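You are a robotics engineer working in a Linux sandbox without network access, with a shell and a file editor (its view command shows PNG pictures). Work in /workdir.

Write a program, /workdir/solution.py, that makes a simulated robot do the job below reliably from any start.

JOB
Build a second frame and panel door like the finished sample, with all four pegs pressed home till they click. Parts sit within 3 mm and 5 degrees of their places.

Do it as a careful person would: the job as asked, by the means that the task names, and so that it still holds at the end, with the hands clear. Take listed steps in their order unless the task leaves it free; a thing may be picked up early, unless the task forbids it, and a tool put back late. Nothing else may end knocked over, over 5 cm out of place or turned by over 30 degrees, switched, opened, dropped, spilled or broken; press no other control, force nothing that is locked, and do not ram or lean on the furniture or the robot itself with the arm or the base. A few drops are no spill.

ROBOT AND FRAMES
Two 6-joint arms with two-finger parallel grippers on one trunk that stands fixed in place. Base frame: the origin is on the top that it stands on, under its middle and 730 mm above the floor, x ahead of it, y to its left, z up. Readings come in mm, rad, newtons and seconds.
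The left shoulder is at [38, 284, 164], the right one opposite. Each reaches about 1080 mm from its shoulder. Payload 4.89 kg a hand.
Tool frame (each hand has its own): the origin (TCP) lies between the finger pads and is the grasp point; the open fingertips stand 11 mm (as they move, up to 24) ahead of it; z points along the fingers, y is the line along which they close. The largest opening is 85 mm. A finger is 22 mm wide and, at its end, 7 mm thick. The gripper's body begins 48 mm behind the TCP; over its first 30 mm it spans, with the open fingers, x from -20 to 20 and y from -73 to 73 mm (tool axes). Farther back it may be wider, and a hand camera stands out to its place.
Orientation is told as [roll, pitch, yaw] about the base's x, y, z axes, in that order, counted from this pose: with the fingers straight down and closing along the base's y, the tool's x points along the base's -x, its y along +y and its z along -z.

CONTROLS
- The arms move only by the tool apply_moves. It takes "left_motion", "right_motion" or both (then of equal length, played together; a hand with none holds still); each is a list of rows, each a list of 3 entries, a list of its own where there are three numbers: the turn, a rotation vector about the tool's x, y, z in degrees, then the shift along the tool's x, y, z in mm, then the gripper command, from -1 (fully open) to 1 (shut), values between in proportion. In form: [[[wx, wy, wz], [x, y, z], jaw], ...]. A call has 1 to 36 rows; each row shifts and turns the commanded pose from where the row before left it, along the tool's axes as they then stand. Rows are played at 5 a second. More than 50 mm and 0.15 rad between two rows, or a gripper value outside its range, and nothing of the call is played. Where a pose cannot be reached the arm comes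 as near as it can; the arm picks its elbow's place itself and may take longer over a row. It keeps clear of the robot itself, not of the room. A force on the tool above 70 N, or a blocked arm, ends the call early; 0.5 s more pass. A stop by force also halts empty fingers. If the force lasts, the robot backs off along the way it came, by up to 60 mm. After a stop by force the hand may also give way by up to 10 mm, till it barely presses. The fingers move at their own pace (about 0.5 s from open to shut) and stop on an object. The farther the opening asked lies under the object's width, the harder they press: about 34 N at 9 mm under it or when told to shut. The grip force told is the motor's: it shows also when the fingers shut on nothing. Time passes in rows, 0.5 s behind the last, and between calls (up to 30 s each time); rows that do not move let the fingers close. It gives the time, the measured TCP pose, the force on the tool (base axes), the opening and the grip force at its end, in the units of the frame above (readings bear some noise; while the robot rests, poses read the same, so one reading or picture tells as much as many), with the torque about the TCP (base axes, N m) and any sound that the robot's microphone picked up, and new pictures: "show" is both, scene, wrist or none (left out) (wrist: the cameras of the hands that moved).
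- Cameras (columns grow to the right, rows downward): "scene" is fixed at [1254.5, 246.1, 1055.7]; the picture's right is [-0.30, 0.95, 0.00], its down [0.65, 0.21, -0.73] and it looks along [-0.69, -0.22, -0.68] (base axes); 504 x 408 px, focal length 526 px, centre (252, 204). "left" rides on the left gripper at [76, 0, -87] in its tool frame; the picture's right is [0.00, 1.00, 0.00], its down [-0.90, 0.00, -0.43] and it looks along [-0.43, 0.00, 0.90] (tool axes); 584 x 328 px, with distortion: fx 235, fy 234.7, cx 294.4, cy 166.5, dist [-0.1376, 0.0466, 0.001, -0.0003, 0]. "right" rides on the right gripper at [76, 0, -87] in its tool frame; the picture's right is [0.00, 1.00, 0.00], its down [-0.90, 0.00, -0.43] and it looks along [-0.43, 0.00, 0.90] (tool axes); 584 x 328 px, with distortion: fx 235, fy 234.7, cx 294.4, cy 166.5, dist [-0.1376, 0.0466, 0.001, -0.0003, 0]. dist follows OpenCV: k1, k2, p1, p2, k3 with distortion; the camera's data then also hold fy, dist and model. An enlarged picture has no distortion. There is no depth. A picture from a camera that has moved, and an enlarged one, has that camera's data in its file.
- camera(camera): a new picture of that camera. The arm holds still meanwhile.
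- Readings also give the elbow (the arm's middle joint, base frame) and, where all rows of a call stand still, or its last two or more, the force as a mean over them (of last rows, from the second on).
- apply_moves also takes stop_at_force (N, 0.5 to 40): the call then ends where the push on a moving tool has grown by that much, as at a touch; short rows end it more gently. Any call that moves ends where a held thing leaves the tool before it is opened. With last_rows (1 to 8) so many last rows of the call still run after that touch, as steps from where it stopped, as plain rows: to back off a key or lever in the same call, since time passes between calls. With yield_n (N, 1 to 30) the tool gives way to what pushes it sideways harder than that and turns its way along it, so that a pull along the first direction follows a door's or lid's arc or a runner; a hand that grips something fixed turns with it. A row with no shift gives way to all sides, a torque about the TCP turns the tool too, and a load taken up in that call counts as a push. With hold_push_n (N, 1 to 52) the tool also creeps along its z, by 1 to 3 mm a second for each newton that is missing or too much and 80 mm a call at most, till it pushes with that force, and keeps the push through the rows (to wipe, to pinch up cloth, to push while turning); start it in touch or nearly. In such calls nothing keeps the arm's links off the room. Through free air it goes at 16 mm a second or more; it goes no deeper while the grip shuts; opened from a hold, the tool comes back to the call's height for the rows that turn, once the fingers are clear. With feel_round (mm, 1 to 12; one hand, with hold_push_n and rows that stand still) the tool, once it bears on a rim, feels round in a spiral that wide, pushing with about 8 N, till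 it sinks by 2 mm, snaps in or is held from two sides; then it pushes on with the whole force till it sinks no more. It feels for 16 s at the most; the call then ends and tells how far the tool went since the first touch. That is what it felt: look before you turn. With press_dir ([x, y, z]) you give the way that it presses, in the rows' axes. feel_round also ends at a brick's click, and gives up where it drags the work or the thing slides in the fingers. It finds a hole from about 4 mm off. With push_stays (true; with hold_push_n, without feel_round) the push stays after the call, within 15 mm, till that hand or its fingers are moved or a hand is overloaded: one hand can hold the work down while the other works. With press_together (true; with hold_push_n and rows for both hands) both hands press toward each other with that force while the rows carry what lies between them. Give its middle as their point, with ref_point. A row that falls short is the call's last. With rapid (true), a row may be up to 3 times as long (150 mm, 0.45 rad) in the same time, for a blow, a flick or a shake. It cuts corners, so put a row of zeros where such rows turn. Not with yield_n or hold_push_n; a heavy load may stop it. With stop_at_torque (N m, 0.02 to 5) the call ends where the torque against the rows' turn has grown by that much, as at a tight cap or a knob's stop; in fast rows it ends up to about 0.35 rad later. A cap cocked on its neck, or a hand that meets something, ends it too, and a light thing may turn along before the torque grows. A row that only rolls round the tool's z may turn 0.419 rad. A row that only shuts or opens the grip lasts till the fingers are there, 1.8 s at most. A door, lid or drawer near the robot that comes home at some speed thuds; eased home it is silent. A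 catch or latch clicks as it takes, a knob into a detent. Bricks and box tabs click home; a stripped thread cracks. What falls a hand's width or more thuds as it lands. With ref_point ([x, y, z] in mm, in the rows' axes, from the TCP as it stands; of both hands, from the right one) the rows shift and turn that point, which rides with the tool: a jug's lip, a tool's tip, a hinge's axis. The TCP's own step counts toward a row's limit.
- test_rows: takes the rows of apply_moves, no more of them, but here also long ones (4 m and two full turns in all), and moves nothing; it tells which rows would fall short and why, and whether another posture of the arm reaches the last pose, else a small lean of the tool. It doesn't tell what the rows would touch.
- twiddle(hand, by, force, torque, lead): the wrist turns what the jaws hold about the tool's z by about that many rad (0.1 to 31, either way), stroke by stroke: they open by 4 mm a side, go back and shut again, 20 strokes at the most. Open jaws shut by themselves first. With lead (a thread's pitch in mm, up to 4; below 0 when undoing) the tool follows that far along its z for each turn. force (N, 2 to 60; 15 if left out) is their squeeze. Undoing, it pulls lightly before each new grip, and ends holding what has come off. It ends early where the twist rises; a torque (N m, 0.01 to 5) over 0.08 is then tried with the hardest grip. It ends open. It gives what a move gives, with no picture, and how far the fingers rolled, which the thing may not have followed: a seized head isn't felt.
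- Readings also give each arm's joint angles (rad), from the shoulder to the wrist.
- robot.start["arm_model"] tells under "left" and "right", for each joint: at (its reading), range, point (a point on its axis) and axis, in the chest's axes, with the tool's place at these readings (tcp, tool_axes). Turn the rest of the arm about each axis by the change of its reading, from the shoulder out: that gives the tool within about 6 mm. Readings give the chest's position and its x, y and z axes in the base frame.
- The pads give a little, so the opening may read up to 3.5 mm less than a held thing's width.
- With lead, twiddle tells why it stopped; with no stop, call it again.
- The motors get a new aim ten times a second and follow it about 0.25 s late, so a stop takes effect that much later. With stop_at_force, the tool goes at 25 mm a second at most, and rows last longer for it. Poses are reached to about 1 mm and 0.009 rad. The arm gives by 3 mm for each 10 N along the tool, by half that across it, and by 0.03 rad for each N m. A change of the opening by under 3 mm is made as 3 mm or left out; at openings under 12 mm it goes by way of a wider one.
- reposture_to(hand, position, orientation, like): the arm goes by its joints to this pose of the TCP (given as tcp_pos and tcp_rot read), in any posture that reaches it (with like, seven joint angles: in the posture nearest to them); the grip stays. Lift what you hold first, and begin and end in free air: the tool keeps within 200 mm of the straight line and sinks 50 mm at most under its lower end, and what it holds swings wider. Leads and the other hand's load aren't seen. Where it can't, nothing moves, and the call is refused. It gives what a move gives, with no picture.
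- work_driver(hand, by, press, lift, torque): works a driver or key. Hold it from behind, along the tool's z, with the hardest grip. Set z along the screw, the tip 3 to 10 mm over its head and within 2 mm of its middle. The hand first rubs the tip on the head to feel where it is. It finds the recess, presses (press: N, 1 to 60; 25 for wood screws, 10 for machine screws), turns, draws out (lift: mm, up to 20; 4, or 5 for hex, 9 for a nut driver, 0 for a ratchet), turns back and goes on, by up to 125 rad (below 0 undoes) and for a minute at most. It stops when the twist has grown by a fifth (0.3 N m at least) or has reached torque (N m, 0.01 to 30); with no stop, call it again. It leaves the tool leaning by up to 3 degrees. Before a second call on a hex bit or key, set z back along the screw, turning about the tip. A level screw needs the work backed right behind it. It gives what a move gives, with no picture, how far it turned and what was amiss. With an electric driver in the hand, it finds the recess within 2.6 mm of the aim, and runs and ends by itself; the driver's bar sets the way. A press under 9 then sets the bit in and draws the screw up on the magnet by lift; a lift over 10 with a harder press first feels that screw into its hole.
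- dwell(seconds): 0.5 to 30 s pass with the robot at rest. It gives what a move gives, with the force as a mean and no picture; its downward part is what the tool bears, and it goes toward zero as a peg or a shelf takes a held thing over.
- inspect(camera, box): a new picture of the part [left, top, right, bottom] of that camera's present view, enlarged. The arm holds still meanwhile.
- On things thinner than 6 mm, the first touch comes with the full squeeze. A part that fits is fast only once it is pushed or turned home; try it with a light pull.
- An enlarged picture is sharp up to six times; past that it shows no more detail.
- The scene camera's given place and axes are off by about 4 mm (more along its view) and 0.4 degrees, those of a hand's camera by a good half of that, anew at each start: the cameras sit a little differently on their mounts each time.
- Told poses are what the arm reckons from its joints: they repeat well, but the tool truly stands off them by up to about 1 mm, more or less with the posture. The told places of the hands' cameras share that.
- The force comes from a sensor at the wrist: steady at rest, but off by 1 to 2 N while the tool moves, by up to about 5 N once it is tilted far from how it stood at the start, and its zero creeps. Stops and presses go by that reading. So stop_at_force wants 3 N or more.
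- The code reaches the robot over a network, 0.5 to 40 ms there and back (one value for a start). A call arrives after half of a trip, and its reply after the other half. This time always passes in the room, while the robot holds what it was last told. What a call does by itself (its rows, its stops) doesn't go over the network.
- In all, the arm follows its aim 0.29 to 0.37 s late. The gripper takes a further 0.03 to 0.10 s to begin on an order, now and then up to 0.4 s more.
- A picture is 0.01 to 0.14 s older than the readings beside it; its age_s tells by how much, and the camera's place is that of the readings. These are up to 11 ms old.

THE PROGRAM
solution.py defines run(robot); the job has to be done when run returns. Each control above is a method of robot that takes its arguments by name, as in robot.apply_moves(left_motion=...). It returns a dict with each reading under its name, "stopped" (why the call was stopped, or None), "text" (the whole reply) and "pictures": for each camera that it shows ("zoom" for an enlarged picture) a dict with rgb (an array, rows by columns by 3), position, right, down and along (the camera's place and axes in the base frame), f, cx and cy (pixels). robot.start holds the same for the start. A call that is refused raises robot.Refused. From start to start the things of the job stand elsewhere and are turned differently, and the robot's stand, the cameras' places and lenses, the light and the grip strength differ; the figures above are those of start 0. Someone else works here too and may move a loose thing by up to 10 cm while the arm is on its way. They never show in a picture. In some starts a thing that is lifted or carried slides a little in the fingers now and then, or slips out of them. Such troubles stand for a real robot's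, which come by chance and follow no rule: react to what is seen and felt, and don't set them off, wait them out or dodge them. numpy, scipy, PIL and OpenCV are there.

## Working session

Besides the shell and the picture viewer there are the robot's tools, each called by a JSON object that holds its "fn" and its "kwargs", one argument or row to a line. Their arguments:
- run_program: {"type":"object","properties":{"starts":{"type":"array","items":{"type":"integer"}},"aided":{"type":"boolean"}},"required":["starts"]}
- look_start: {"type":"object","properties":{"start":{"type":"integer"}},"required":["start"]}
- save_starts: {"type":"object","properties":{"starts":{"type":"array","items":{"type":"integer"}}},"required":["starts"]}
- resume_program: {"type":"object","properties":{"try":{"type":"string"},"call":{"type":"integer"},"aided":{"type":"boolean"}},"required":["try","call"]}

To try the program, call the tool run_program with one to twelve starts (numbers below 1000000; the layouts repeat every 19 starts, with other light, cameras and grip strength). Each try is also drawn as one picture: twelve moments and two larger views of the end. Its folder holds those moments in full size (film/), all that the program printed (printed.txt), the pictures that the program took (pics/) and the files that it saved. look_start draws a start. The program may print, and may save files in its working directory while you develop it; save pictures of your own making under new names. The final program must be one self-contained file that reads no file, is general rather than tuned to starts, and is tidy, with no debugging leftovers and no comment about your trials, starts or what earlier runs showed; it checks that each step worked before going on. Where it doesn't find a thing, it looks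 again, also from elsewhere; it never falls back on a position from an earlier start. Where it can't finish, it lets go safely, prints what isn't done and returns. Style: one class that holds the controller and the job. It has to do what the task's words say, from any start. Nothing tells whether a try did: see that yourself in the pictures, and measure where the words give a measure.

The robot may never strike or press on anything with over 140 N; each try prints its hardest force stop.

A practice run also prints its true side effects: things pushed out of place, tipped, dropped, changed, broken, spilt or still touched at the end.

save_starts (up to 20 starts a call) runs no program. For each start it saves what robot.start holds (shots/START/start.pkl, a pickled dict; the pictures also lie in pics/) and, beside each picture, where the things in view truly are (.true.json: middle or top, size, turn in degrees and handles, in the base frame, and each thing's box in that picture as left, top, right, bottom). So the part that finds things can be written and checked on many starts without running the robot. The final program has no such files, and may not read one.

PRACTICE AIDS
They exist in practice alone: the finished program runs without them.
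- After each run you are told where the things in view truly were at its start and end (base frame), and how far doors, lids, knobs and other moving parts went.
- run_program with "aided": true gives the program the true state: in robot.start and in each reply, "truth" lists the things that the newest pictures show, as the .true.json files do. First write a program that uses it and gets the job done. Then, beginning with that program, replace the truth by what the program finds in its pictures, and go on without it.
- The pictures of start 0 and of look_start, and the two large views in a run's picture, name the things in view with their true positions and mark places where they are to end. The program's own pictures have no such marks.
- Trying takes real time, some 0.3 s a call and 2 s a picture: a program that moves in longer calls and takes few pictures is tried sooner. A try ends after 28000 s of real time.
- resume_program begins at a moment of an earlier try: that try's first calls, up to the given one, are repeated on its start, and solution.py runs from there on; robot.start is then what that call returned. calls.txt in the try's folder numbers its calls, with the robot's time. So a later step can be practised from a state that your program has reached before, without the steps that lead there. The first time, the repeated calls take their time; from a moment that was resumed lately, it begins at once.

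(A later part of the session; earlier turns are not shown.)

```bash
            if onward and self.travel(plan.hand, *over, then=[pick, over] + onward + [place]):
                return plan
        raise RuntimeError(f"there is no way to take a {part.kind}")

    def take(self, part, targets, grasps):
        """Closes the jaws on a part, for a move to one of its targets. Both are functions, asked after each look."""
        for _ in range(5):
            plan = self.approach(part, targets(), grasps())
            before = self.copy(part)
            if not self.confirm(part):
                self.relocate(part)
                continue
            if np.abs(self.extent([part]) - self.extent([before])).max() > 3:
                plan = self.approach(part, targets(), grasps())
            pos, rot = self.holding(part, plan.grasp)
            self.jaw[self.hand] = min(plan.wide, 85.0)
            nearby = [thing for thing in self.things if thing.kind != "board" and self.distance(pos, self.boxes([thing])) < 70]
            lowest = (pos + self.hand_points(plan.wide)[0] @ rot.T)[:, 2].min()
            lift = self.extent(nearby)[:, 2].max() + 7 - lowest
            self.move(pos + lift * UP, rot)
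            before = self.copy(part)
            if not self.confirm(part) or np.abs(self.extent([part]) - self.extent([before])).max() > 4:
                self.relocate(part)
                continue
            pos, rot = self.holding(part, plan.grasp)
            self.trim(pos + lift * UP, rot)
            if not self.feel(pos, 5.0, step=3.0):
                short = self.pose(self.hand)[0][2] - pos[2]
                if short > 2.5:
                    self.rise()
                    self.relocate(part)
                    continue
                self.move(pos + (short + 1.0) * UP)
            self.set_jaw(max(plan.grasp.width - 12, 0))
            if abs(self.opening() + 1 - plan.grasp.width) < 4:
                plan.part, plan.points = part, self.cargo(part, plan.grasp)
                self.load = plan
                return plan
            self.set_jaw(plan.wide)
            self.rise()
            self.relocate(part)
        raise RuntimeError(f"a {part.kind} could not be gripped")

    def release(self, opening):
        self.load = None
        self.set_jaw(opening)
        self.rise()

    def bring_over(self, plan):
        """Lifts the load, carries it over its target, and measures how it now sits in the jaws."""
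        part, grasp = plan.part, plan.grasp
        pos, rot = self.holding(plan.target, grasp)
        if not self.travel(self.hand, self.above(pos), rot):
            raise RuntimeError(f"there is no way to carry a {part.kind}")
        return self.check_load(plan)

    def check_load(self, plan):
        """Measures how the load sits in the jaws and corrects the grasp. Gives by how much it has slid."""
        part, grasp = plan.part, plan.grasp
        if abs(self.opening() + 1 - grasp.width) > 4:
            raise RuntimeError(f"a {part.kind} slipped out of the fingers")
        pos, rot = self.pose(self.hand)
        expected = self.new_part(part.kind, pos - rot @ grasp.rot.T @ grasp.pos, rot @ grasp.rot.T)
        views = [self.snap(self.extent([expected]))]
        reaches = (3, 2, 1.5, 1, 0.8, 0.8) if part.kind == "peg" else (9, 7, 5, 3, 2, 1.2, 1.2)
        held = self.fit([self.copy(expected)], views, (), reaches, free=True)
        if held.support < 0.55:
            return math.inf
        grasp.pos, grasp.rot = (pos - held.pos) @ held.rot, held.rot.T @ rot
        return np.abs(self.extent([held]) - self.extent([expected])).max()

    def carry(self, part, targets):
        """Picks a part up and lays it down at one of these poses."""
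        is_peg = part.kind == "peg"
        plan = self.take(part, lambda: targets, lambda: self.peg_grasps(part) if is_peg else self.part_grasps(part))
        if is_peg:
            pos, rot = self.holding(plan.target, plan.grasp)
            if not self.travel(self.hand, self.above(pos), rot) or self.opening() < 4:
                raise RuntimeError("a peg slipped out of the fingers")
        else:
            self.bring_over(plan)
        pos, rot = self.holding(plan.target, plan.grasp)
        self.move(pos + (12 if is_peg else 30) * UP, rot)
        self.feel(pos + 0.3 * UP, 5.0, step=3.0)
        self.release(plan.release)
        part.pos, part.rot = plan.target.pos.copy(), plan.target.rot.copy()
        if not self.confirm(part):
            self.relocate(part)

    def free_places(self, part, keep_off, wish):
        """Places on the board where a part can lie clear of everything, the nearest to this point first."""
        cell, board = 5.0, self.board
        local = np.stack(np.meshgrid(np.arange(-175, 176, cell), np.arange(-530, 531, cell), 13.0, indexing="ij"), -1)[:, :, 0]
        points = board.pos + local @ board.rot.T
        free = (self.distance(points, self.boxes(self.others(part, board)) + keep_off) > 8).astype(np.uint8)
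        length, width, _ = np.max(KINDS[part.kind]["boxes"], axis=0)
        places = []
        for yaw in (180,) if part.kind == "peg" else (0, 90):
            room = (length + 24, 50) if part.kind == "peg" else (length + 6, width + (6 if part.kind == "panel" else 24))
            kernel = np.ones([int(side / cell) + 1 for side in (room[::-1] if yaw == 90 else room)], np.uint8)
            fits = cv2.erode(free, kernel, borderType=cv2.BORDER_CONSTANT, borderValue=0)
            spare = np.minimum(cv2.distanceTransform(fits, cv2.DIST_L2, 3) * cell, 25)
            places += [(np.linalg.norm(points[i, j] - wish) - 6 * spare[i, j], points[i, j], yaw) for i, j in np.argwhere(fits)]
        chosen = []
        for _, point, yaw in sorted(places, key=lambda place: place[0]):
            if all(np.linalg.norm(point - other) > 60 for other, _ in chosen):
                chosen.append((point, yaw))
                yield self.part_at(part.kind, point, self.heading(board) + yaw)

    def laid_like(self, peg, place):
        """A peg's pose for laying it down at this place, as it slopes now, just over the board."""
        slope = min(max(-math.degrees(math.asin(peg.rot[2, 0])), -45), 45)
        height = BOARD_TOP + 5.2 + 13 * abs(math.sin(math.radians(slope - 3)))
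        return self.new_part("peg", [place.pos[0], place.pos[1], height], self.turned(self.heading(place), slope))

    def put_aside(self, part, keep_off, wish=None):
        """Moves a loose thing to a free place on the board, outside these boxes."""
        if part.kind == "peg":
            self.examine_peg(part)
        for place in itertools.islice(self.free_places(part, keep_off, part.pos if wish is None else wish), 8):
            if part.kind == "peg":
                targets, grasps = [self.laid_like(part, place)], self.peg_grasps(part)
            else:
                targets, grasps = [place, self.beside(place, part.kind, 0, 0, 180)], self.part_grasps(part)
            if next(self.plans(part, targets, grasps), None):
                return self.carry(part, targets)
        raise RuntimeError(f"a {part.kind} cannot be moved aside")
E
cat > src/60_job.py <<'E'

    # ------------------------------------------------------------------ the frame and the panels

    def places(self, slot, gap=0.0):
        """The poses that a part may have in this slot, or this far out of it."""
        if slot == "first stile":
            stile = self.door.get(slot)
            return [self.beside(self.fence, "stile", 0, 30 + gap, 0)] if stile is None else [stile]
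        kind, x, y, headings, _, _ = SLOTS[slot]
        return [self.beside(self.door["first stile"], kind, x, y + gap, yaw) for yaw in headings]

    def misfit(self, part, slot):
        """How far a part is out of a slot, and how far the worse of its ends is to one side."""
        place = max(self.places(slot), key=lambda place: np.sum(place.rot * part.rot))
        half = KINDS[part.kind]["boxes"][-1][0] / 2
        offs = np.array([part.pos - place.pos + end * half * (part.rot[:, 0] - place.rot[:, 0]) for end in (-1, 1)])
        offs = offs @ self.fence.rot
        if slot == "first stile":
            return offs[:, 1].max(), max(abs(offs[:, 0].mean()) - 15, np.ptp(offs[:, 1]))
        return offs[:, 1].max(), max(np.abs(offs[:, 0]).max(), np.ptp(offs[:, 1]))

    def area(self, x_span, y_span):
        """A box over the board, from spans measured from the fence's middle."""
        middle = self.fence.pos + self.fence.rot @ [np.mean(x_span), np.mean(y_span), 0]
        return middle, self.fence.rot, np.array([np.ptp(x_span) / 2, np.ptp(y_span) / 2, 60])

    def lane(self, slot):
        """The box that a part and the fingers sweep on the way into a slot."""
        gap = 10.0 if slot == "first stile" else SLOTS[slot][4]
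        local = (self.extent(self.places(slot)[:1] + self.places(slot, gap)[:1]) - self.fence.pos) @ self.fence.rot
        low, high = local.min(axis=0), local.max(axis=0)
        aside, behind = (7, 16) if "stile" in slot else (6, 6) if "panel" in slot else (16, 6)
        return self.area((low[0] - aside, high[0] + aside), (low[1] - 4, high[1] + behind))

    def intruders(self, box, part):
        return [thing for thing in self.loose(*WOODEN, "peg")
                if thing is not part and self.distance(self.footprint(thing), [box]).min() < 0]

    def inspect_door(self):
        """Measures the door and all that lies on its part of the board."""
        zone = self.area((-150, 150), (-10, 310))
        view = self.look(self.corners(zone) * [1, 1, 0] + PART_MID * UP, 330 * UP, border=0.0)
        self.refit(self.fence, [view], (2, 1.2, 1))
        for part in [thing for thing in self.things if thing.kind in WOODEN]:
            shown = self.visible(view, self.footprint(part), []).mean()
            if shown > 0.7 and not self.refit(part, [view]) and not part.fitted:
                self.relocate(part)
        self.add_pegs([view])

    def make_room(self, box, part):
        """Moves loose things other than this part out of a box, and out of the whole work area if it can."""
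        for _ in range(8):
            things = sorted(self.intruders(box, part), key=lambda thing: thing.kind == "peg")
            if not things:
                return
            for thing, keep_off in itertools.product(things, (self.area((-165, 165), (-20, 385)), box)):
                try:
                    self.put_aside(thing, [keep_off, box])
                    break
                except RuntimeError:
                    if self.load or self.without([thing], self.things):
                        raise
        raise RuntimeError("the way into the door cannot be cleared")

    def clear_pegs(self):
        """Takes the pegs out of the work area while there is room round them."""
        self.inspect_door()
        for peg in self.intruders(self.area((-150, 150), (0, 240)), None):
            if peg.kind == "peg" and next(self.plans(peg, [peg], self.peg_grasps(peg)), None):
                self.put_aside(peg, [self.area((-165, 165), (-20, 385))])

    def slide(self, part, slot, end_gap):
        """Grips a part that lies before its slot and slides it in over the board, feeling for the way."""
        def grasps():
            entering = np.sign(part.rot[:, 0] @ self.fence.rot[:, 1])
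            middle = {"stile": 0.0, "panel": 45.0}.get(part.kind, -30.0) * entering
            ways = self.part_grasps(part, middle, 0.0)
            for way in ways:
                way.cost += 1.0 * ((part.rot @ way.rot)[:, 0] @ self.fence.rot[:, 1] > 0.5)
            return ways

        def target(gap):
            place = max(self.places(slot, gap), key=lambda place: np.sum(place.rot * part.rot))
            if slot == "first stile":
                place.pos += self.fence.rot[:, 0] * np.clip((part.pos - place.pos) @ self.fence.rot[:, 0], -12, 12)
            return place

        plan = self.take(part, lambda: [target(max(end_gap, 1.0))], grasps)
        pos, rot = self.pose(self.hand)
        datum = self.door.get("first stile", self.fence)
        view = self.snap(self.extent([part, target(0.0)]), 25.0)
        self.refit(part, [view], (2.5, 1.5, 1, 0.8))
        self.refit(datum, [view], (1.5, 1, 0.8))
        plan.grasp.pos, plan.grasp.rot = (pos - part.pos) @ part.rot - 0.8 * UP, part.rot.T @ rot
        self.aim[self.hand] = pos, rot
        gap, aside = self.misfit(part, slot)
        start = 0.0 if slot == "first stile" else SLOTS[slot][4] - 5
        if gap < start and aside > 2.5:
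            self.feel(pos + (start - gap) * self.fence.rot[:, 1], 15.0)
            gap = start
        for shift in (0.0, 1.2, -1.2, 2.4, -2.4, 0.0):
            sideways = shift * self.fence.rot[:, 0]
            pos, rot = self.holding(target(gap), plan.grasp)
            self.feel(pos + sideways, 12.0, rot, step=1.0)
            pos, rot = self.holding(target(end_gap), plan.grasp)
            self.feel(pos + sideways - (0 if end_gap else 1.5) * self.fence.rot[:, 1], 7.0, rot, step=2.5)
            gap = end_gap + (self.pose(self.hand)[0] - pos) @ self.fence.rot[:, 1]
            if gap < end_gap + 1.2:
                break
            gap += 2.5
            self.feel(self.aim[self.hand][0] + 2.5 * self.fence.rot[:, 1], 12.0)
        pos, rot = self.pose(self.hand)
        self.aim[self.hand] = pos, rot
        place = target(max(gap, 0.0))
        part.pos, part.rot = place.pos, place.rot
        self.release(plan.release)

    def shove(self, part, slot, along, force):
        """Pushes a part home with the side of the shut fingers, at this point along the fence from its middle."""
        outward, sideways = self.fence.rot[:, 1], self.fence.rot[:, 0]
        half = np.max((self.extent([part]) - part.pos) @ outward)
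        contact = (half + 11) * outward + along * sideways + (14.5 + self.fingertip(0) - PART_MID) * UP
        start = part.pos + contact + 5 * outward
        place = self.places(slot)[0].pos
        end = start + ((place + contact - start) @ outward - (0 if part.kind == "panel" else 6)) * outward
        options = [(hand, self.tool(self.heading(self.fence) + yaw)) for hand in HANDS for yaw in (90, -90)]
        for hand, rot in sorted(options, key=lambda option: (option[0] != self.hand, self.angle_between(option[1], self.aim[option[0]][1]))):
            if min(self.reach(hand, pos, rot)[0] for pos in (start, end, self.above(start))) > 0 and self.travel(hand, self.above(start), rot):
                self.jaw[hand] = 0.0
                self.move(start + 26 * UP)
                if not self.feel(start, 5.0, step=3.0):
                    raise RuntimeError("something lies behind the door")
                self.feel(end, force)
                self.move(self.aim[hand][0] + 4 * outward)
                gap = (self.pose(hand)[0] - 4 * outward - contact - place) @ outward
                part.pos = part.pos + (max(gap, 0) - (part.pos - place) @ outward) * outward
                return self.rise()
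        raise RuntimeError(f"a {part.kind} cannot be reached to push it")

    def choose(self, slots):
        """The slot and loose part to go on with: one that lies before its slot, else the least hindered."""
        def effort(pair):
            slot, part = pair
            gap, aside = self.misfit(part, slot)
            return 1000 * len(self.intruders(self.lane(slot), part)) + 500 * (aside > 6) + abs(gap) + aside

        pairs = [(slot, part) for slot in slots for part in self.loose(SLOTS[slot][0] if slot in SLOTS else "stile")]
        if not pairs:
            raise RuntimeError(f"the {slots[0]} is not to be seen")
        return min(pairs, key=effort)

    def fit_part(self, slots):
        """Fits a part into one of these slots."""
        slot, part = self.choose(slots)
        start_gap, end_gap = SLOTS[slot][4:] if slot in SLOTS else (7.0, 0.0)
        self.make_room(self.lane(slot), part)
        for attempt in range(8):
            gap, aside = self.misfit(part, slot)
            if not part.sided:
                self.find_groove(part)
                gap, aside = self.misfit(part, slot)
            if not (-4 < gap < start_gap + 10 and aside < 8 and self.is_flat(part)):
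                self.carry(part, self.places(slot, start_gap))
            elif not part.sided:
                continue
            elif gap < 1.0 + 0.15 * attempt and aside < (2.6 if part.kind == "panel" else 1.2 + 0.2 * attempt):
                part.fitted = True
                self.door[slot] = part
                return
            else:
                if gap > end_gap + 4 or not end_gap:
                    self.slide(part, slot, end_gap)
                if end_gap and self.misfit(part, slot)[0] < end_gap + 4:
                    for along in (0.0,) if part.kind == "panel" else (0.0, -100.0, 100.0):
                        self.shove(part, slot, along, 7.0 if part.kind == "panel" else 14.0)
                self.inspect_door()
        raise RuntimeError(f"the {slot} does not go home")

    # ------------------------------------------------------------------ the pegs

    def hole(self, name):
        """The middle of a peg hole's rim."""
        stile = self.door[name[0]]
        return stile.pos + stile.rot @ KINDS["stile"]["holes"][name[1]]

    def upright_in(self, name, depth):
        """The poses of a peg that stands this deep in a hole."""
        return [self.new_part("peg", self.hole(name) + (16.5 - depth) * UP, self.turned(yaw, 90)) for yaw in range(0, 360, 30)]

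    def head_grasps(self, peg):
        """Ways to take a peg by its head so that it can be stood in a hole."""
        if peg.rot[2, 0] < -0.95:
            return self.peg_grasps(peg)
        if abs(peg.rot[2, 0]) > 0.15 or abs(peg.pos[2] - KINDS["peg"]["mid"]) > 2:
            return []
        return [self.grasp(self.tool(180, 60), np.array([-7.8, 0, -3.8]), 10, (12,), 0)]

    def stand_peg(self, name):
        """Picks a loose peg up and stands it in this hole."""
        if not self.loose("peg"):
            self.search_pegs()

        def plan_for(peg):
            return next(self.plans(peg, self.upright_in(name, 10), self.head_grasps(peg)), None)

        def effort(peg):
            plan = next(self.plans(peg, [peg], self.peg_grasps(peg)), None)
            return -1 if plan_for(peg) else plan.cost if plan else 99

        peg = min(self.loose("peg"), key=effort)
        if not plan_for(peg):
            self.put_aside(peg, [self.area((-190, 190), (-60, 290))], self.fence.pos + self.fence.rot @ [30, -140, 0])
        self.examine_peg(peg)
        plan = self.take(peg, lambda: self.upright_in(name, 10), lambda: self.head_grasps(peg))
        self.bring_over(plan)
        spin = plan.target.rot
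        stile = self.door[name[0]]
        pos, rot = self.holding(self.new_part("peg", self.hole(name) + 24.5 * UP, spin), plan.grasp)
        self.move(pos, rot)
        self.check_load(plan)
        self.refit(stile, [self.snap(self.hole(name)[None], 35.0)], (1.5, 1, 0.8))
        pos, rot = self.holding(self.new_part("peg", self.hole(name) + 18.5 * UP, spin), plan.grasp)
        lengthwise = self.unit(rot[:, 0] * [1, 1, 0])
        for shift in (0.0, 1.8, -1.8, 3.6, -3.6):
            self.trim(pos + shift * lengthwise, rot)
            self.feel(pos + shift * lengthwise - 12 * UP, 4.0, step=1.0)
            depth = pos[2] - 2 - self.pose(self.hand)[0][2]
            if depth > 5:
                break
            self.move(self.aim[self.hand][0] + (depth + 2) * UP)
        else:
            raise RuntimeError("a peg does not find its hole")
        peg.pos, peg.rot, peg.fitted = self.hole(name) + (16.5 - depth) * UP, spin, True
        self.load = None
        self.set_jaw(plan.release)
        self.move(self.aim[self.hand][0] - 22 * rot[:, 2])
        self.rise()
        return peg

    def press_peg(self, name, peg):
        """Presses a standing peg home with the shut fingertips."""
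        top = self.hole(name) + (28 + self.fingertip(0)) * UP
        options = [(hand, self.tool(yaw)) for hand in HANDS for yaw in range(-180, 180, 30)]
        for hand, rot in sorted(options, key=lambda option: (option[0] != self.hand, self.angle_between(option[1], self.aim[option[0]][1]))):
            if self.reach(hand, self.above(top), rot)[0] > 10 and self.travel(hand, self.above(top), rot):
                break
        self.jaw[self.hand] = 0.0
        self.move(top + 4 * UP)
        self.feel(top - 20 * UP, 5.0)
        for force in (20, 35, 50):
            self.play([self.aim[self.hand]] * 6, hold_push_n=force)
            self.aim[self.hand] = self.pose(self.hand)
            if "click" in self.reply["text"]:
                break
        peg.pos[2] = self.pose(self.hand)[0][2] - self.fingertip(0) - 16.5
        self.rise()
        self.pegged.add(name)

    def fit_peg(self, name):
        self.press_peg(name, self.stand_peg(name))

    # ------------------------------------------------------------------ the job

    def missing(self):
        slots = [slot for slot in ("first stile", *SLOTS) if slot not in self.door]
        return slots, [name for name in PEG_HOLES if name not in self.pegged]

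    def next_step(self):
        slots, holes = self.missing()
        if not slots:
            return self.fit_peg(holes[0])
        if slots[0] == "first stile":
            self.clear_pegs()
        stage = slots[0].split()[-1]
        return self.fit_part([slot for slot in slots if slot.endswith(stage)] if stage != "stile" else slots[:1])

    def let_go(self):
        """Sets down whatever is held and lifts the hand clear."""
        if self.load:
            pos = self.aim[self.hand][0]
            if self.opening() > 4:
                self.feel(pos * [1, 1, 0] + 30 * UP, 4.0, step=3.0)
            self.release(self.load.grasp.width + 10)
        self.rise()

    def build(self):
        self.hand = "left"
        self.use("right")
        lost, setbacks = True, 0
        while any(self.missing()) and setbacks < 1:
            try:
                if lost:
                    self.let_go()
                    self.survey()
                lost = False
                self.next_step()
            except (RuntimeError, self.robot.Refused) as trouble:
                print(f"Setback: {trouble}")
                lost, setbacks = True, setbacks + 1
        self.let_go()
        self.park()
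        slots, holes = self.missing()
        if slots or holes:
            print(f"Not done: {', '.join(slots + [f'{len(holes)} of the pegs'])}")


def run(robot):
    DoorBuilder(robot).build()
E
python3 - <<'E'
h=open('/workdir/src/00_head.py').read()
h=h.replace("\n# Each kind is a union","TABLE = (np.array([350.0, 0.0]), (290, 760))    # middle and reach of the area that is searched\n\n# Each kind is a union")
open('/workdir/src/00_head.py','w').write(h)
E
cat > dev/hooks.py <<'E'


# ---------------------------------------------------------------- DEV HOOKS
import pickle as _pk, time as _time, traceback as _tb, io as _io, base64 as _b64, os as _os
_D=SimpleNamespace(n=0,calls=0,depth=0,t0=_time.time(),log=None,truth={},b=None)
def _log(*a):
    if _D.log is None: _D.log=open('log.txt','w')
    print('%4d %5.0f'%(_D.calls,_time.time()-_D.t0),'  '*_D.depth,*a,file=_D.log,flush=True)
def _f(x):
    if isinstance(x,SimpleNamespace):
        if hasattr(x,'kind'):
            tl=math.degrees(math.acos(max(-1,min(1,x.rot[2,2]))))
            return '<%s %.1f %.1f %.1f y%.1f%s s%.2f>'%(x.kind,*x.pos,DoorBuilder.heading(x),' t%.1f'%(-math.degrees(math.asin(x.rot[2,0])) if x.kind=='peg' else tl) if tl>.3 else '',x.support)
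        if hasattr(x,'grasp'): return '<plan %s g%s w%s wide%s rel%s c%.1f>'%(x.hand,_f(x.grasp.pos),x.grasp.width,x.wide,x.release,x.cost)
        if hasattr(x,'told_eye'): return '<v%d f%.0f>'%(getattr(x,'n',-1),x.f)
        return '<ns>'
    if isinstance(x,np.ndarray):
        if x.shape==(3,3): return 'R(%.1f,%.1f)'%(math.degrees(math.atan2(-x[0,1],x[1,1])),math.degrees(math.atan2(x[2,0],-x[2,2])))
        return '['+' '.join('%.1f'%v for v in x)+']' if x.ndim==1 and len(x)<7 else 'A%s'%(x.shape,)
    if isinstance(x,float): return '%.2f'%x
    if isinstance(x,(list,tuple)): return '('+' '.join(_f(v) for v in x[:5])+')'
    if callable(x): return 'fn'
    return str(x)
def _wrap(name,pre=True,post=None):
    fn=getattr(DoorBuilder,name)
    def w(self,*a,**k):
        if pre: _log(name,*map(_f,a),*['%s=%s'%(q,_f(v)) for q,v in k.items()])
        _D.depth+=1
        try: r=fn(self,*a,**k)
        except RuntimeError as e:
            if not getattr(e,'seen',0): e.seen=1; _log('!!',e)
            raise
        finally: _D.depth-=1
        if post: post(self,r,*a,**k)
        return r
    setattr(DoorBuilder,name,w)
def _state(self,name):
    d={k:v for k,v in self.__dict__.items() if k not in('robot','edge_tables','reply')}
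    _pk.dump(d,open(name,'wb'))
def _snap(self,r,*a,**k):
    _D.n+=1; r.n=_D.n
    _pk.dump(dict(pic=_D.pic,hand=self.hand,pose=self.pose(self.hand),opening=self.opening(),things=self.things,mount=self.mount,bias=self.bias,balance=self.balance,truth=_D.pt),open('v%03d.pkl'%_D.n,'wb'))
    _log('snap',_D.n,self.hand,'eye',_f(r.eye),'f%.0f'%r.f)
def _feel(self,r,*a,**k):
    h=self.hand; _log('feel',_f(a[0]),a[1],'->',r,*map(_f,self.pose(h)),'F',self.reply[h+'_wrist_force'])
def _truth(p):
    nm={'stile':'stile','wide rail':'wide','narrow rail':'narrow','panel':'raised','peg':'dark peg'}.get(p.kind,'?')
    c=[t for t in _D.pt or [] if nm in t['name']]
    if not c: return ''
    t=min(c,key=lambda t:np.linalg.norm(t['centre']-p.pos)); return 'TRUE %s y%s t%s'%(t['centre'],t['yaw'],t['tilt'])
for _n in 'calibrate search_pegs relocate take bring_over carry put_aside make_room clear_pegs slide shove fit_part stand_peg press_peg let_go park inspect_door'.split(): _wrap(_n)
_wrap('snap',False,_snap); _wrap('feel',False,_feel)
_wrap('survey',True,lambda s,r:[_log(' ',_f(t),_truth(t)) for t in s.things])
_wrap('calibrate',False,lambda s,r,*a:_log('mount',s.hand,np.round(s.mount[s.hand][:3],2),np.round(np.degrees(s.mount[s.hand][3:]),3)))
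_wrap('approach',False,lambda s,r,*a:_log('approach',_f(r),*map(_f,s.aim[s.hand])))
_wrap('confirm',False,lambda s,r,p:_log('confirm',r,_f(p),_truth(p)))
_wrap('examine_peg',True,lambda s,r,p,*a:_log('examined',_f(p),_truth(p)))
_wrap('relocate',False,lambda s,r,p:_log('relocated',_f(p),_truth(p)))
_wrap('find_groove',True,lambda s,r,p:_log('groove',p.sided,_f(p),_truth(p)))
_wrap('groove_contrast',False,lambda s,r,*a:_log('contrast',_f(r)))
_wrap('check_load',False,lambda s,r,p:_log('load slid',_f(float(r)),_f(p.grasp.pos),_f(p.grasp.rot)))
_wrap('set_jaw',False,lambda s,r,w:_log('jaw',_f(float(w)),s.opening(),'F',s.reply[s.hand+'_wrist_force']))
_wrap('trim',False,lambda s,r,p,R:_log('trim err',_f(s.pose(s.hand)[0]-p),_f(s.angle_between(s.pose(s.hand)[1],R))))
_wrap('inspect_door',False,lambda s,r:_log('door',_f(s.fence),*['%s:%s'%(k,_f(s.misfit(p,k)) if k!='first stile' else _f(p)) for k,p in s.door.items()]))
_wrap('unobstructed',False,lambda s,r,p:r or _log('obstructed',_D.text[:300]))
_wrap('travel',False,lambda s,r,h,p,R,**k:r or _log('no travel',h,_f(p),_f(R)))
_wrap('choose',False,lambda s,r,*a:_log('choose',_f(r)))
_ns=DoorBuilder.next_step
def _next(self):
    _state(self,'state%04d.pkl'%_D.calls); _log('=== STEP, state saved')
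    return _ns(self)
DoorBuilder.next_step=_next
class _Spy:
    def __init__(s,r): s.r=r; s.start=r.start; s.Refused=r.Refused
    def __getattr__(s,name):
        def call(**k):
            r=getattr(s.r,name)(**k); _D.calls+=1; _D.text=r['text']
            if name=='inspect': _D.pic=r['pictures']['zoom']; _D.pt=r.get('truth')
            if name=='apply_moves':
                ex=[l[:200] for l in r['text'].split('\n') if l.strip() and not l.startswith(('left_','right_','chest','t:','left j','right j'))]
                if ex or 'hold_push_n' in k: _log('  robot:',ex,*([r[_D.b.hand+'_tcp_pos'],r[_D.b.hand+'_wrist_force']] if 'hold_push_n' in k else []))
            return r
        return call
def run(robot):
    spy=_Spy(robot); _D.pt=None
    try:
        if 'arm_model' in robot.start and 'STATE' not in globals():
            b=_D.b=DoorBuilder(spy)
        else:
            b=_D.b=DoorBuilder.__new__(DoorBuilder); b.__dict__.update(_pk.loads(_b64.b64decode(STATE[1])))
            b.robot=spy; b.edge_tables={}; b.reply=robot.dwell(seconds=.5); _D.calls=STATE[0]+1; b.resumed=True
        _main(b)
    except Exception:
        _log(_tb.format_exc()); print(_tb.format_exc()[-900:])
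    print('real %.0f s, calls %d, pics %d'%(_time.time()-_D.t0,_D.calls,_D.n))
def _main(b): b.build()
E
cat > dev/mk.sh <<'E'
#!/bin/bash
# dev/mk.sh [state.pkl] : builds solution.py with the dev hooks
cd /workdir
cat src/*.py dev/hooks.py > solution.py
if [ -n "$1" ]; then python3 - "$1" >> solution.py <<'P'
import sys,base64,re
f=sys.argv[1]; print('STATE=(%d,%r)'%(int(re.findall(r'state(\d+)',f)[0]),base64.b64encode(open(f,'rb').read())))
P
sed -i 's/^        self.hand = "left"$/        if not hasattr(self,"resumed"): self.hand = "left"; self.use("right")/; /^        self.use("right")$/d; s/lost, setbacks = True, 0/lost, setbacks = not hasattr(self,"resumed"), 0/' solution.py
fi
python3 -m py_compile solution.py
E
chmod +x dev/mk.sh; dev/mk.sh; python3 - <<'E'
import pickle,numpy as np,sys
sys.path.insert(0,'/workdir')
import solution as S
class R: start=pickle.load(open('/workdir/shots/0/start.pkl','rb'))
b=S.DoorBuilder(R)
print(b.base,b.lens['left'].place,b.lens['left'].axes.round(2))
for h in S.HANDS:
    print(b.reach(h,*b.aim[h]), b.reach(h,np.array([335,170*S.SIDE[h],555.]),b.tool(-20*S.SIDE[h])))
    for x,y in ((520, 110), (520, 390), (420, 380), (360, 110)):
        rot=b.tool(0,25.5); print(b.reach(h,np.array([x,y*S.SIDE[h],430])-rot@b.lens[h].place,rot))
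print(b.reach('left',np.array([267,261,108.]),b.tool(0)),b.reach('left',np.array([400,420,108.]),b.tool(90)))
E
```

```text
{'left': array([ 59.9, 420. , 164.1]), 'right': array([  59.9, -420. ,  164.1])} [ 75.47464928   0.2        -87.2492253 ] [[ 0.    1.   -0.  ]
 [-0.9   0.   -0.43]
 [-0.43  0.    0.9 ]]
(np.float64(159.51424717646694), 9.401263694670092) (np.float64(54.930521397078536), 1.1335917018878163)
(107.94180514062191, 14.528171494079297)
(167.627791411251, -9.129272177163175)
(np.float64(175.5796438222321), -9.96380758805807)
(np.float64(162.10352660186174), 19.085328359264274)
(np.float64(188.2655799079962), -15.124876275205853) (np.float64(54.930521397078536), -1.1335917018878163)
(107.60971758456401, -14.548307731091032)
(167.37220388439164, 9.100763332643348)
(np.float64(175.73319121857304), 9.929035514305573)
(np.float64(162.30232886208958), -19.109241501984044)
(np.float64(-62.21354526962665), 6.636515069314138) (np.float64(80.2941206546781), 66.79626881542438)
```

{"fn": "run_program", "kwargs": {
  "starts": [13],
  "aided": true
}}

```text
start 13: the program ran to its end; ended at 93 s after 44 calls; force stops 0; side effects: none; picture: runs/010_start13/film.png
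truly, at the start (base frame, mm): door stile middle [348.0, 498.0, 22.0], turned -90.0 degrees; narrow door rail middle [402.0, -172.0, 22.0], turned 90.0 degrees; wide door rail middle [480.0, -172.0, 22.0], turned 90.0 degrees; wide door rail middle [324.0, -172.0, 22.0], turned -90.0 degrees; raised panel middle [412.0, 368.0, 22.0], turned 90.0 degrees; raised panel middle [215.0, 308.0, 22.0], turned 63.0 degrees; door stile middle [348.0, -18.0, 22.0], turned 90.0 degrees; turned knob middle [225.0, 662.0, 193.0], turned 90.0 degrees; split spindle middle [236.0, 585.0, 82.0], turned 90.0 degrees; panel door parts board middle [360.0, 0.0, 8.0], turned 90.0 degrees; split spindle middle [184.0, 585.0, 82.0], turned -170.0 degrees; spindle block middle [210.0, 585.0, 11.0], turned 90.0 degrees; spindle middle [225.0, 710.0, 96.0], turned 90.0 degrees
truly, at the end (base frame, mm): door stile middle [348.0, 498.0, 22.0], turned -90.0 degrees; narrow door rail middle [402.0, -172.0, 22.0], turned 90.0 degrees; wide door rail middle [480.0, -172.0, 22.0], turned 90.0 degrees; wide door rail middle [324.0, -172.0, 22.0], turned -90.0 degrees; raised panel middle [412.0, 368.0, 22.0], turned 90.0 degrees; raised panel middle [215.0, 308.0, 22.0], turned 63.0 degrees; dark peg middle [267.0, 56.0, 15.0], turned 111.0 degrees; dark peg middle [197.0, -148.0, 15.0], turned -100.0 degrees; dark peg middle [267.0, -163.0, 15.0], turned -115.0 degrees; dark peg middle [241.0, 131.0, 15.0], turned -136.0 degrees; door stile middle [348.0, -18.0, 22.0], turned 90.0 degrees; panel door parts board middle [360.0, 0.0, 8.0], turned 90.0 degrees; peg block middle [232.0, -172.0, 20.0], turned 90.0 degrees
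n _main
    def _main(b): b.build()
                  ~~~~~~~^^
  File "solution.py", line 1520, in build
    self.next_step()
    ~~~~~~~~~~~~~~^^
  File "solution.py", line 1603, in _next
    return _ns(self)
  File "solution.py", line 1497, in next_step
    self.clear_pegs()
    ~~~~~~~~~~~~~~~^^
  File "solution.py", line 1561, in w
    try: r=fn(self,*a,**k)
           ~~^^^^^^^^^^^^^
  File "solution.py", line 1293, in clear_pegs
    if peg.kind == "peg" and next(self.plans(peg, [peg], self.peg_grasps(peg)), None):
                                                         ~~~~~~~~~~~~~~~^^^^^
  File "solution.py", line 1021, in peg_grasps
    for aside in ((0,) if pitch else (0, -4, 4, -7.5, 7.5)) * (abs(peg.rot[2, 0]) < 0.25):
                 ~~~~~~~~~~~~~~~~~~~~~~~~~~~~~~~~~~~~~~~~~~~^~~~~~~~~~~~~~~~~~~~~~~~~~~~~
TypeError: can't multiply sequence by non-int of type 'numpy.bool'

real 84 s, calls 44, pics 21
```

```bash
cd /workdir && wc -l src/*; cat runs/010_start13/log.txt | cut -c1-200; ls runs/010_start13 | head -50 | tr '\n' ' '; tail -5 runs/010_start13/calls.txt | cut -c1-200
```

```text
   84 src/00_head.py
  103 src/10_geom.py
  380 src/20_vision.py
  232 src/30_arm.py
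  188 src/40_scene.py
  237 src/50_handle.py
  308 src/60_job.py
 1532 total
   0     0  park
   1     1  let_go
   1     1  survey
   3     3    snap 1 right eye [519.6 -110.1 430.6] f362
   5     5    snap 2 right eye [519.3 -390.9 429.8] f362
   7     6    snap 3 right eye [419.6 -380.2 429.6] f360
   9     9    snap 4 right eye [359.6 -110.0 429.7] f362
   9     9      calibrate (<v1 f362> <v2 f362> <v3 f360> <v4 f362>)
  11    19        snap 5 right eye [427.8 -104.8 287.7] f290
  13    20        snap 6 right eye [333.0 -143.3 286.7] f287
  15    22        snap 7 right eye [369.9 -244.4 286.5] f287
  17    24        snap 8 right eye [467.4 -213.4 286.4] f284
  19    26        snap 9 right eye [412.2 -204.8 371.1] f322
  21    28        snap 10 right eye [330.7 -201.3 216.8] f250
  21    29    mount right [ 2.07 -1.19 -2.99] [-0.164 -0.239  0.413]
  21    29      park
  24    32    snap 11 left eye [520.3 110.2 429.8] f362
  26    34    snap 12 left eye [519.8 390.4 430.2] f362
  28    35    snap 13 left eye [419.1 380.5 429.1] f361
  30    37    snap 14 left eye [359.9 109.8 429.6] f362
  30    37      calibrate (<v11 f362> <v12 f362> <v13 f361> <v14 f362>)
  32    50        snap 15 left eye [478.5 357.0 286.7] f284
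  34    52        snap 16 left eye [380.9 388.4 286.7] f286
  36    55        snap 17 left eye [344.6 287.8 286.6] f286
  38    57        snap 18 left eye [439.1 248.7 285.8] f290
  40    58        snap 19 left eye [402.3 288.9 370.6] f322
  42    61        snap 20 left eye [342.1 345.1 216.8] f250
  42    61    mount left [-0.84  1.59 -0.19] [ 0.218  0.153 -0.001]
  42    76    <sample 346.9 -409.1 22.0 y-0.1 s1.00> 
  42    76    <block 232.1 -172.7 20.0 y-90.1 s0.99> 
  42    76    <stile 347.6 497.6 22.0 y-179.9 s1.00> TRUE [348.0, 498.0, 22.0] y-90.0 t0
  42    76    <stile 347.8 -18.6 22.0 y-0.0 s0.92> TRUE [348.0, -18.0, 22.0] y90.0 t0
  42    76    <wide rail 480.2 -173.5 22.0 y-90.3 s0.97> TRUE [480.0, -172.0, 22.0] y90.0 t0
  42    76    <wide rail 324.1 -173.1 22.0 y-90.3 s0.95> TRUE [324.0, -172.0, 22.0] y-90.0 t0
  42    76    <narrow rail 402.2 -173.3 22.0 y-90.2 s0.92> TRUE [402.0, -172.0, 22.0] y90.0 t0
  42    76    <panel 412.5 367.2 22.0 y-89.8 s0.90> TRUE [412.0, 368.0, 22.0] y90.0 t0
  42    76    <panel 214.7 306.8 22.0 y62.6 s0.84> TRUE [215.0, 308.0, 22.0] y63.0 t0
  42    76    <board 359.7 0.9 5.5 y-0.1 s0.00> 
  42    76    <fence 359.6 -47.1 13.5 y-0.1 s0.00> 
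  42    76    <peg 198.8 -149.0 17.3 y-24.1 t2.9 s0.92> 
  42    76    <peg 242.8 129.8 17.6 y147.4 t3.3 s0.76> 
  42    76    <peg 268.2 53.9 16.6 y-142.2 t1.2 s0.87> 
  42    76    <peg 267.1 -164.8 15.9 y170.2 t6.7 s0.86> 
  42    76  === STEP, state saved
  42    76  clear_pegs
  42    76      inspect_door
  44    84        snap 21 left eye [361.8 101.4 351.7] f329
  44    84    door <fence 359.7 -48.3 13.5 y-0.4 s0.58>
  44    84  Traceback (most recent call last):
  File "solution.py", line 1624, in run
    _main(b)
    ~~~~~^^^
  File "solution.py", line 1628, in _main
    def _main(b): b.build()
                  ~~~~~~~^^
  File "solution.py", line 1520, in build
    self.next_step()
    ~~~~~~~~~~~~~~^^
  File "solution.py", line 1603, in _next
    return _ns(self)
  File "solution.py", line 1497, in next_step
    self.clear_pegs()
    ~~~~~~~~~~~~~~~^^
  File "solution.py", line 1561, in w
    try: r=fn(self,*a,**k)
           ~~^^^^^^^^^^^^^
  File "solution.py", line 1293, in clear_pegs
    if peg.kind == "peg" and next(self.plans(peg, [peg], self.peg_grasps(peg)), None):
                                                         ~~~~~~~~~~~~~~~^^^^^
  File "solution.py", line 1021, in peg_grasps
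    for aside in ((0,) if pitch else (0, -4, 4, -7.5, 7.5)) * (abs(peg.rot[2, 0]) < 0.25):
                 ~~~~~~~~~~~~~~~~~~~~~~~~~~~~~~~~~~~~~~~~~~~^~~~~~~~~~~~~~~~~~~~~~~~~~~~~
TypeError: can't multiply sequence by non-int of type 'numpy.bool'

calls.txt film film.png log.txt pics printed.txt solution.py state0042.pkl v001.pkl v002.pkl v003.pkl v004.pkl v005.pkl v006.pkl v007.pkl v008.pkl v009.pkl v010.pkl v011.pkl v012.pkl v013.pkl v014.pkl v015.pkl v016.pkl v017.pkl v018.pkl v019.pkl v020.pkl v021.pkl 40 71.9 s inspect
41 75.7 s apply_moves
42 75.8 s inspect
43 92.7 s apply_moves
44 92.7 s inspect
```

```bash
cd /workdir && sed -i 's/\* (abs(peg.rot\[2, 0\]) < 0.25):/if abs(peg.rot[2, 0]) < 0.25 else ():/' src/50_handle.py && dev/mk.sh runs/010_start13/state0042.pkl
```

```text
(no output)
```

{"fn": "resume_program", "kwargs": {
  "try": "010_start13",
  "call": 42,
  "aided": true
}}

```text
start 13: the program ran to its end; ended at 79 s after 3 calls; force stops 0; side effects: none; picture: runs/011_start13/film.png
truly, at the start (base frame, mm): door stile middle [348.0, 498.0, 22.0], turned -90.0 degrees; narrow door rail middle [402.0, -172.0, 22.0], turned 90.0 degrees; wide door rail middle [480.0, -172.0, 22.0], turned 90.0 degrees; wide door rail middle [324.0, -172.0, 22.0], turned -90.0 degrees; raised panel middle [412.0, 368.0, 22.0], turned 90.0 degrees; raised panel middle [215.0, 308.0, 22.0], turned 63.0 degrees; door stile middle [348.0, -18.0, 22.0], turned 90.0 degrees; turned knob middle [225.0, 662.0, 193.0], turned 90.0 degrees; split spindle middle [236.0, 585.0, 82.0], turned 90.0 degrees; panel door parts board middle [360.0, 0.0, 8.0], turned 90.0 degrees; split spindle middle [184.0, 585.0, 82.0], turned -170.0 degrees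; spindle block middle [210.0, 585.0, 11.0], turned 90.0 degrees; spindle middle [225.0, 710.0, 96.0], turned 90.0 degrees
truly, at the end (base frame, mm): door stile middle [348.0, 498.0, 22.0], turned -90.0 degrees; narrow door rail middle [402.0, -172.0, 22.0], turned 90.0 degrees; wide door rail middle [480.0, -172.0, 22.0], turned 90.0 degrees; wide door rail middle [324.0, -172.0, 22.0], turned -90.0 degrees; raised panel middle [412.0, 368.0, 22.0], turned 90.0 degrees; raised panel middle [215.0, 308.0, 22.0], turned 63.0 degrees; dark peg middle [267.0, 56.0, 15.0], turned 111.0 degrees; dark peg middle [197.0, -148.0, 15.0], turned -100.0 degrees; dark peg middle [267.0, -163.0, 15.0], turned -115.0 degrees; dark peg middle [241.0, 131.0, 15.0], turned -136.0 degrees; door stile middle [348.0, -18.0, 22.0], turned 90.0 degrees; panel door parts board middle [360.0, 0.0, 8.0], turned 90.0 degrees; peg block middle [232.0, -172.0, 20.0], turned 90.0 degrees
ile "solution.py", line 1623, in run
    _main(b)
    ~~~~~^^^
  File "solution.py", line 1627, in _main
    def _main(b): b.build()
                  ~~~~~~~^^
  File "solution.py", line 1519, in build
    self.next_step()
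    ~~~~~~~~~~~~~~^^
  File "solution.py", line 1602, in _next
    return _ns(self)
  File "solution.py", line 1497, in next_step
    self.clear_pegs()
    ~~~~~~~~~~~~~~~^^
  File "solution.py", line 1560, in w
    try: r=fn(self,*a,**k)
           ~~^^^^^^^^^^^^^
  File "solution.py", line 1293, in clear_pegs
    if peg.kind == "peg" and next(self.plans(peg, [peg], self.peg_grasps(peg)), None):
                             ~~~~^^^^^^^^^^^^^^^^^^^^^^^^^^^^^^^^^^^^^^^^^^^^^^^^^^^^
  File "solution.py", line 1061, in plans
    for target in targets * (spare > 0):
                  ~~~~~~~~^~~~~~~~~~~~~
TypeError: can't multiply sequence by non-int of type 'numpy.bool'

real 43 s, calls 45, pics 1
```

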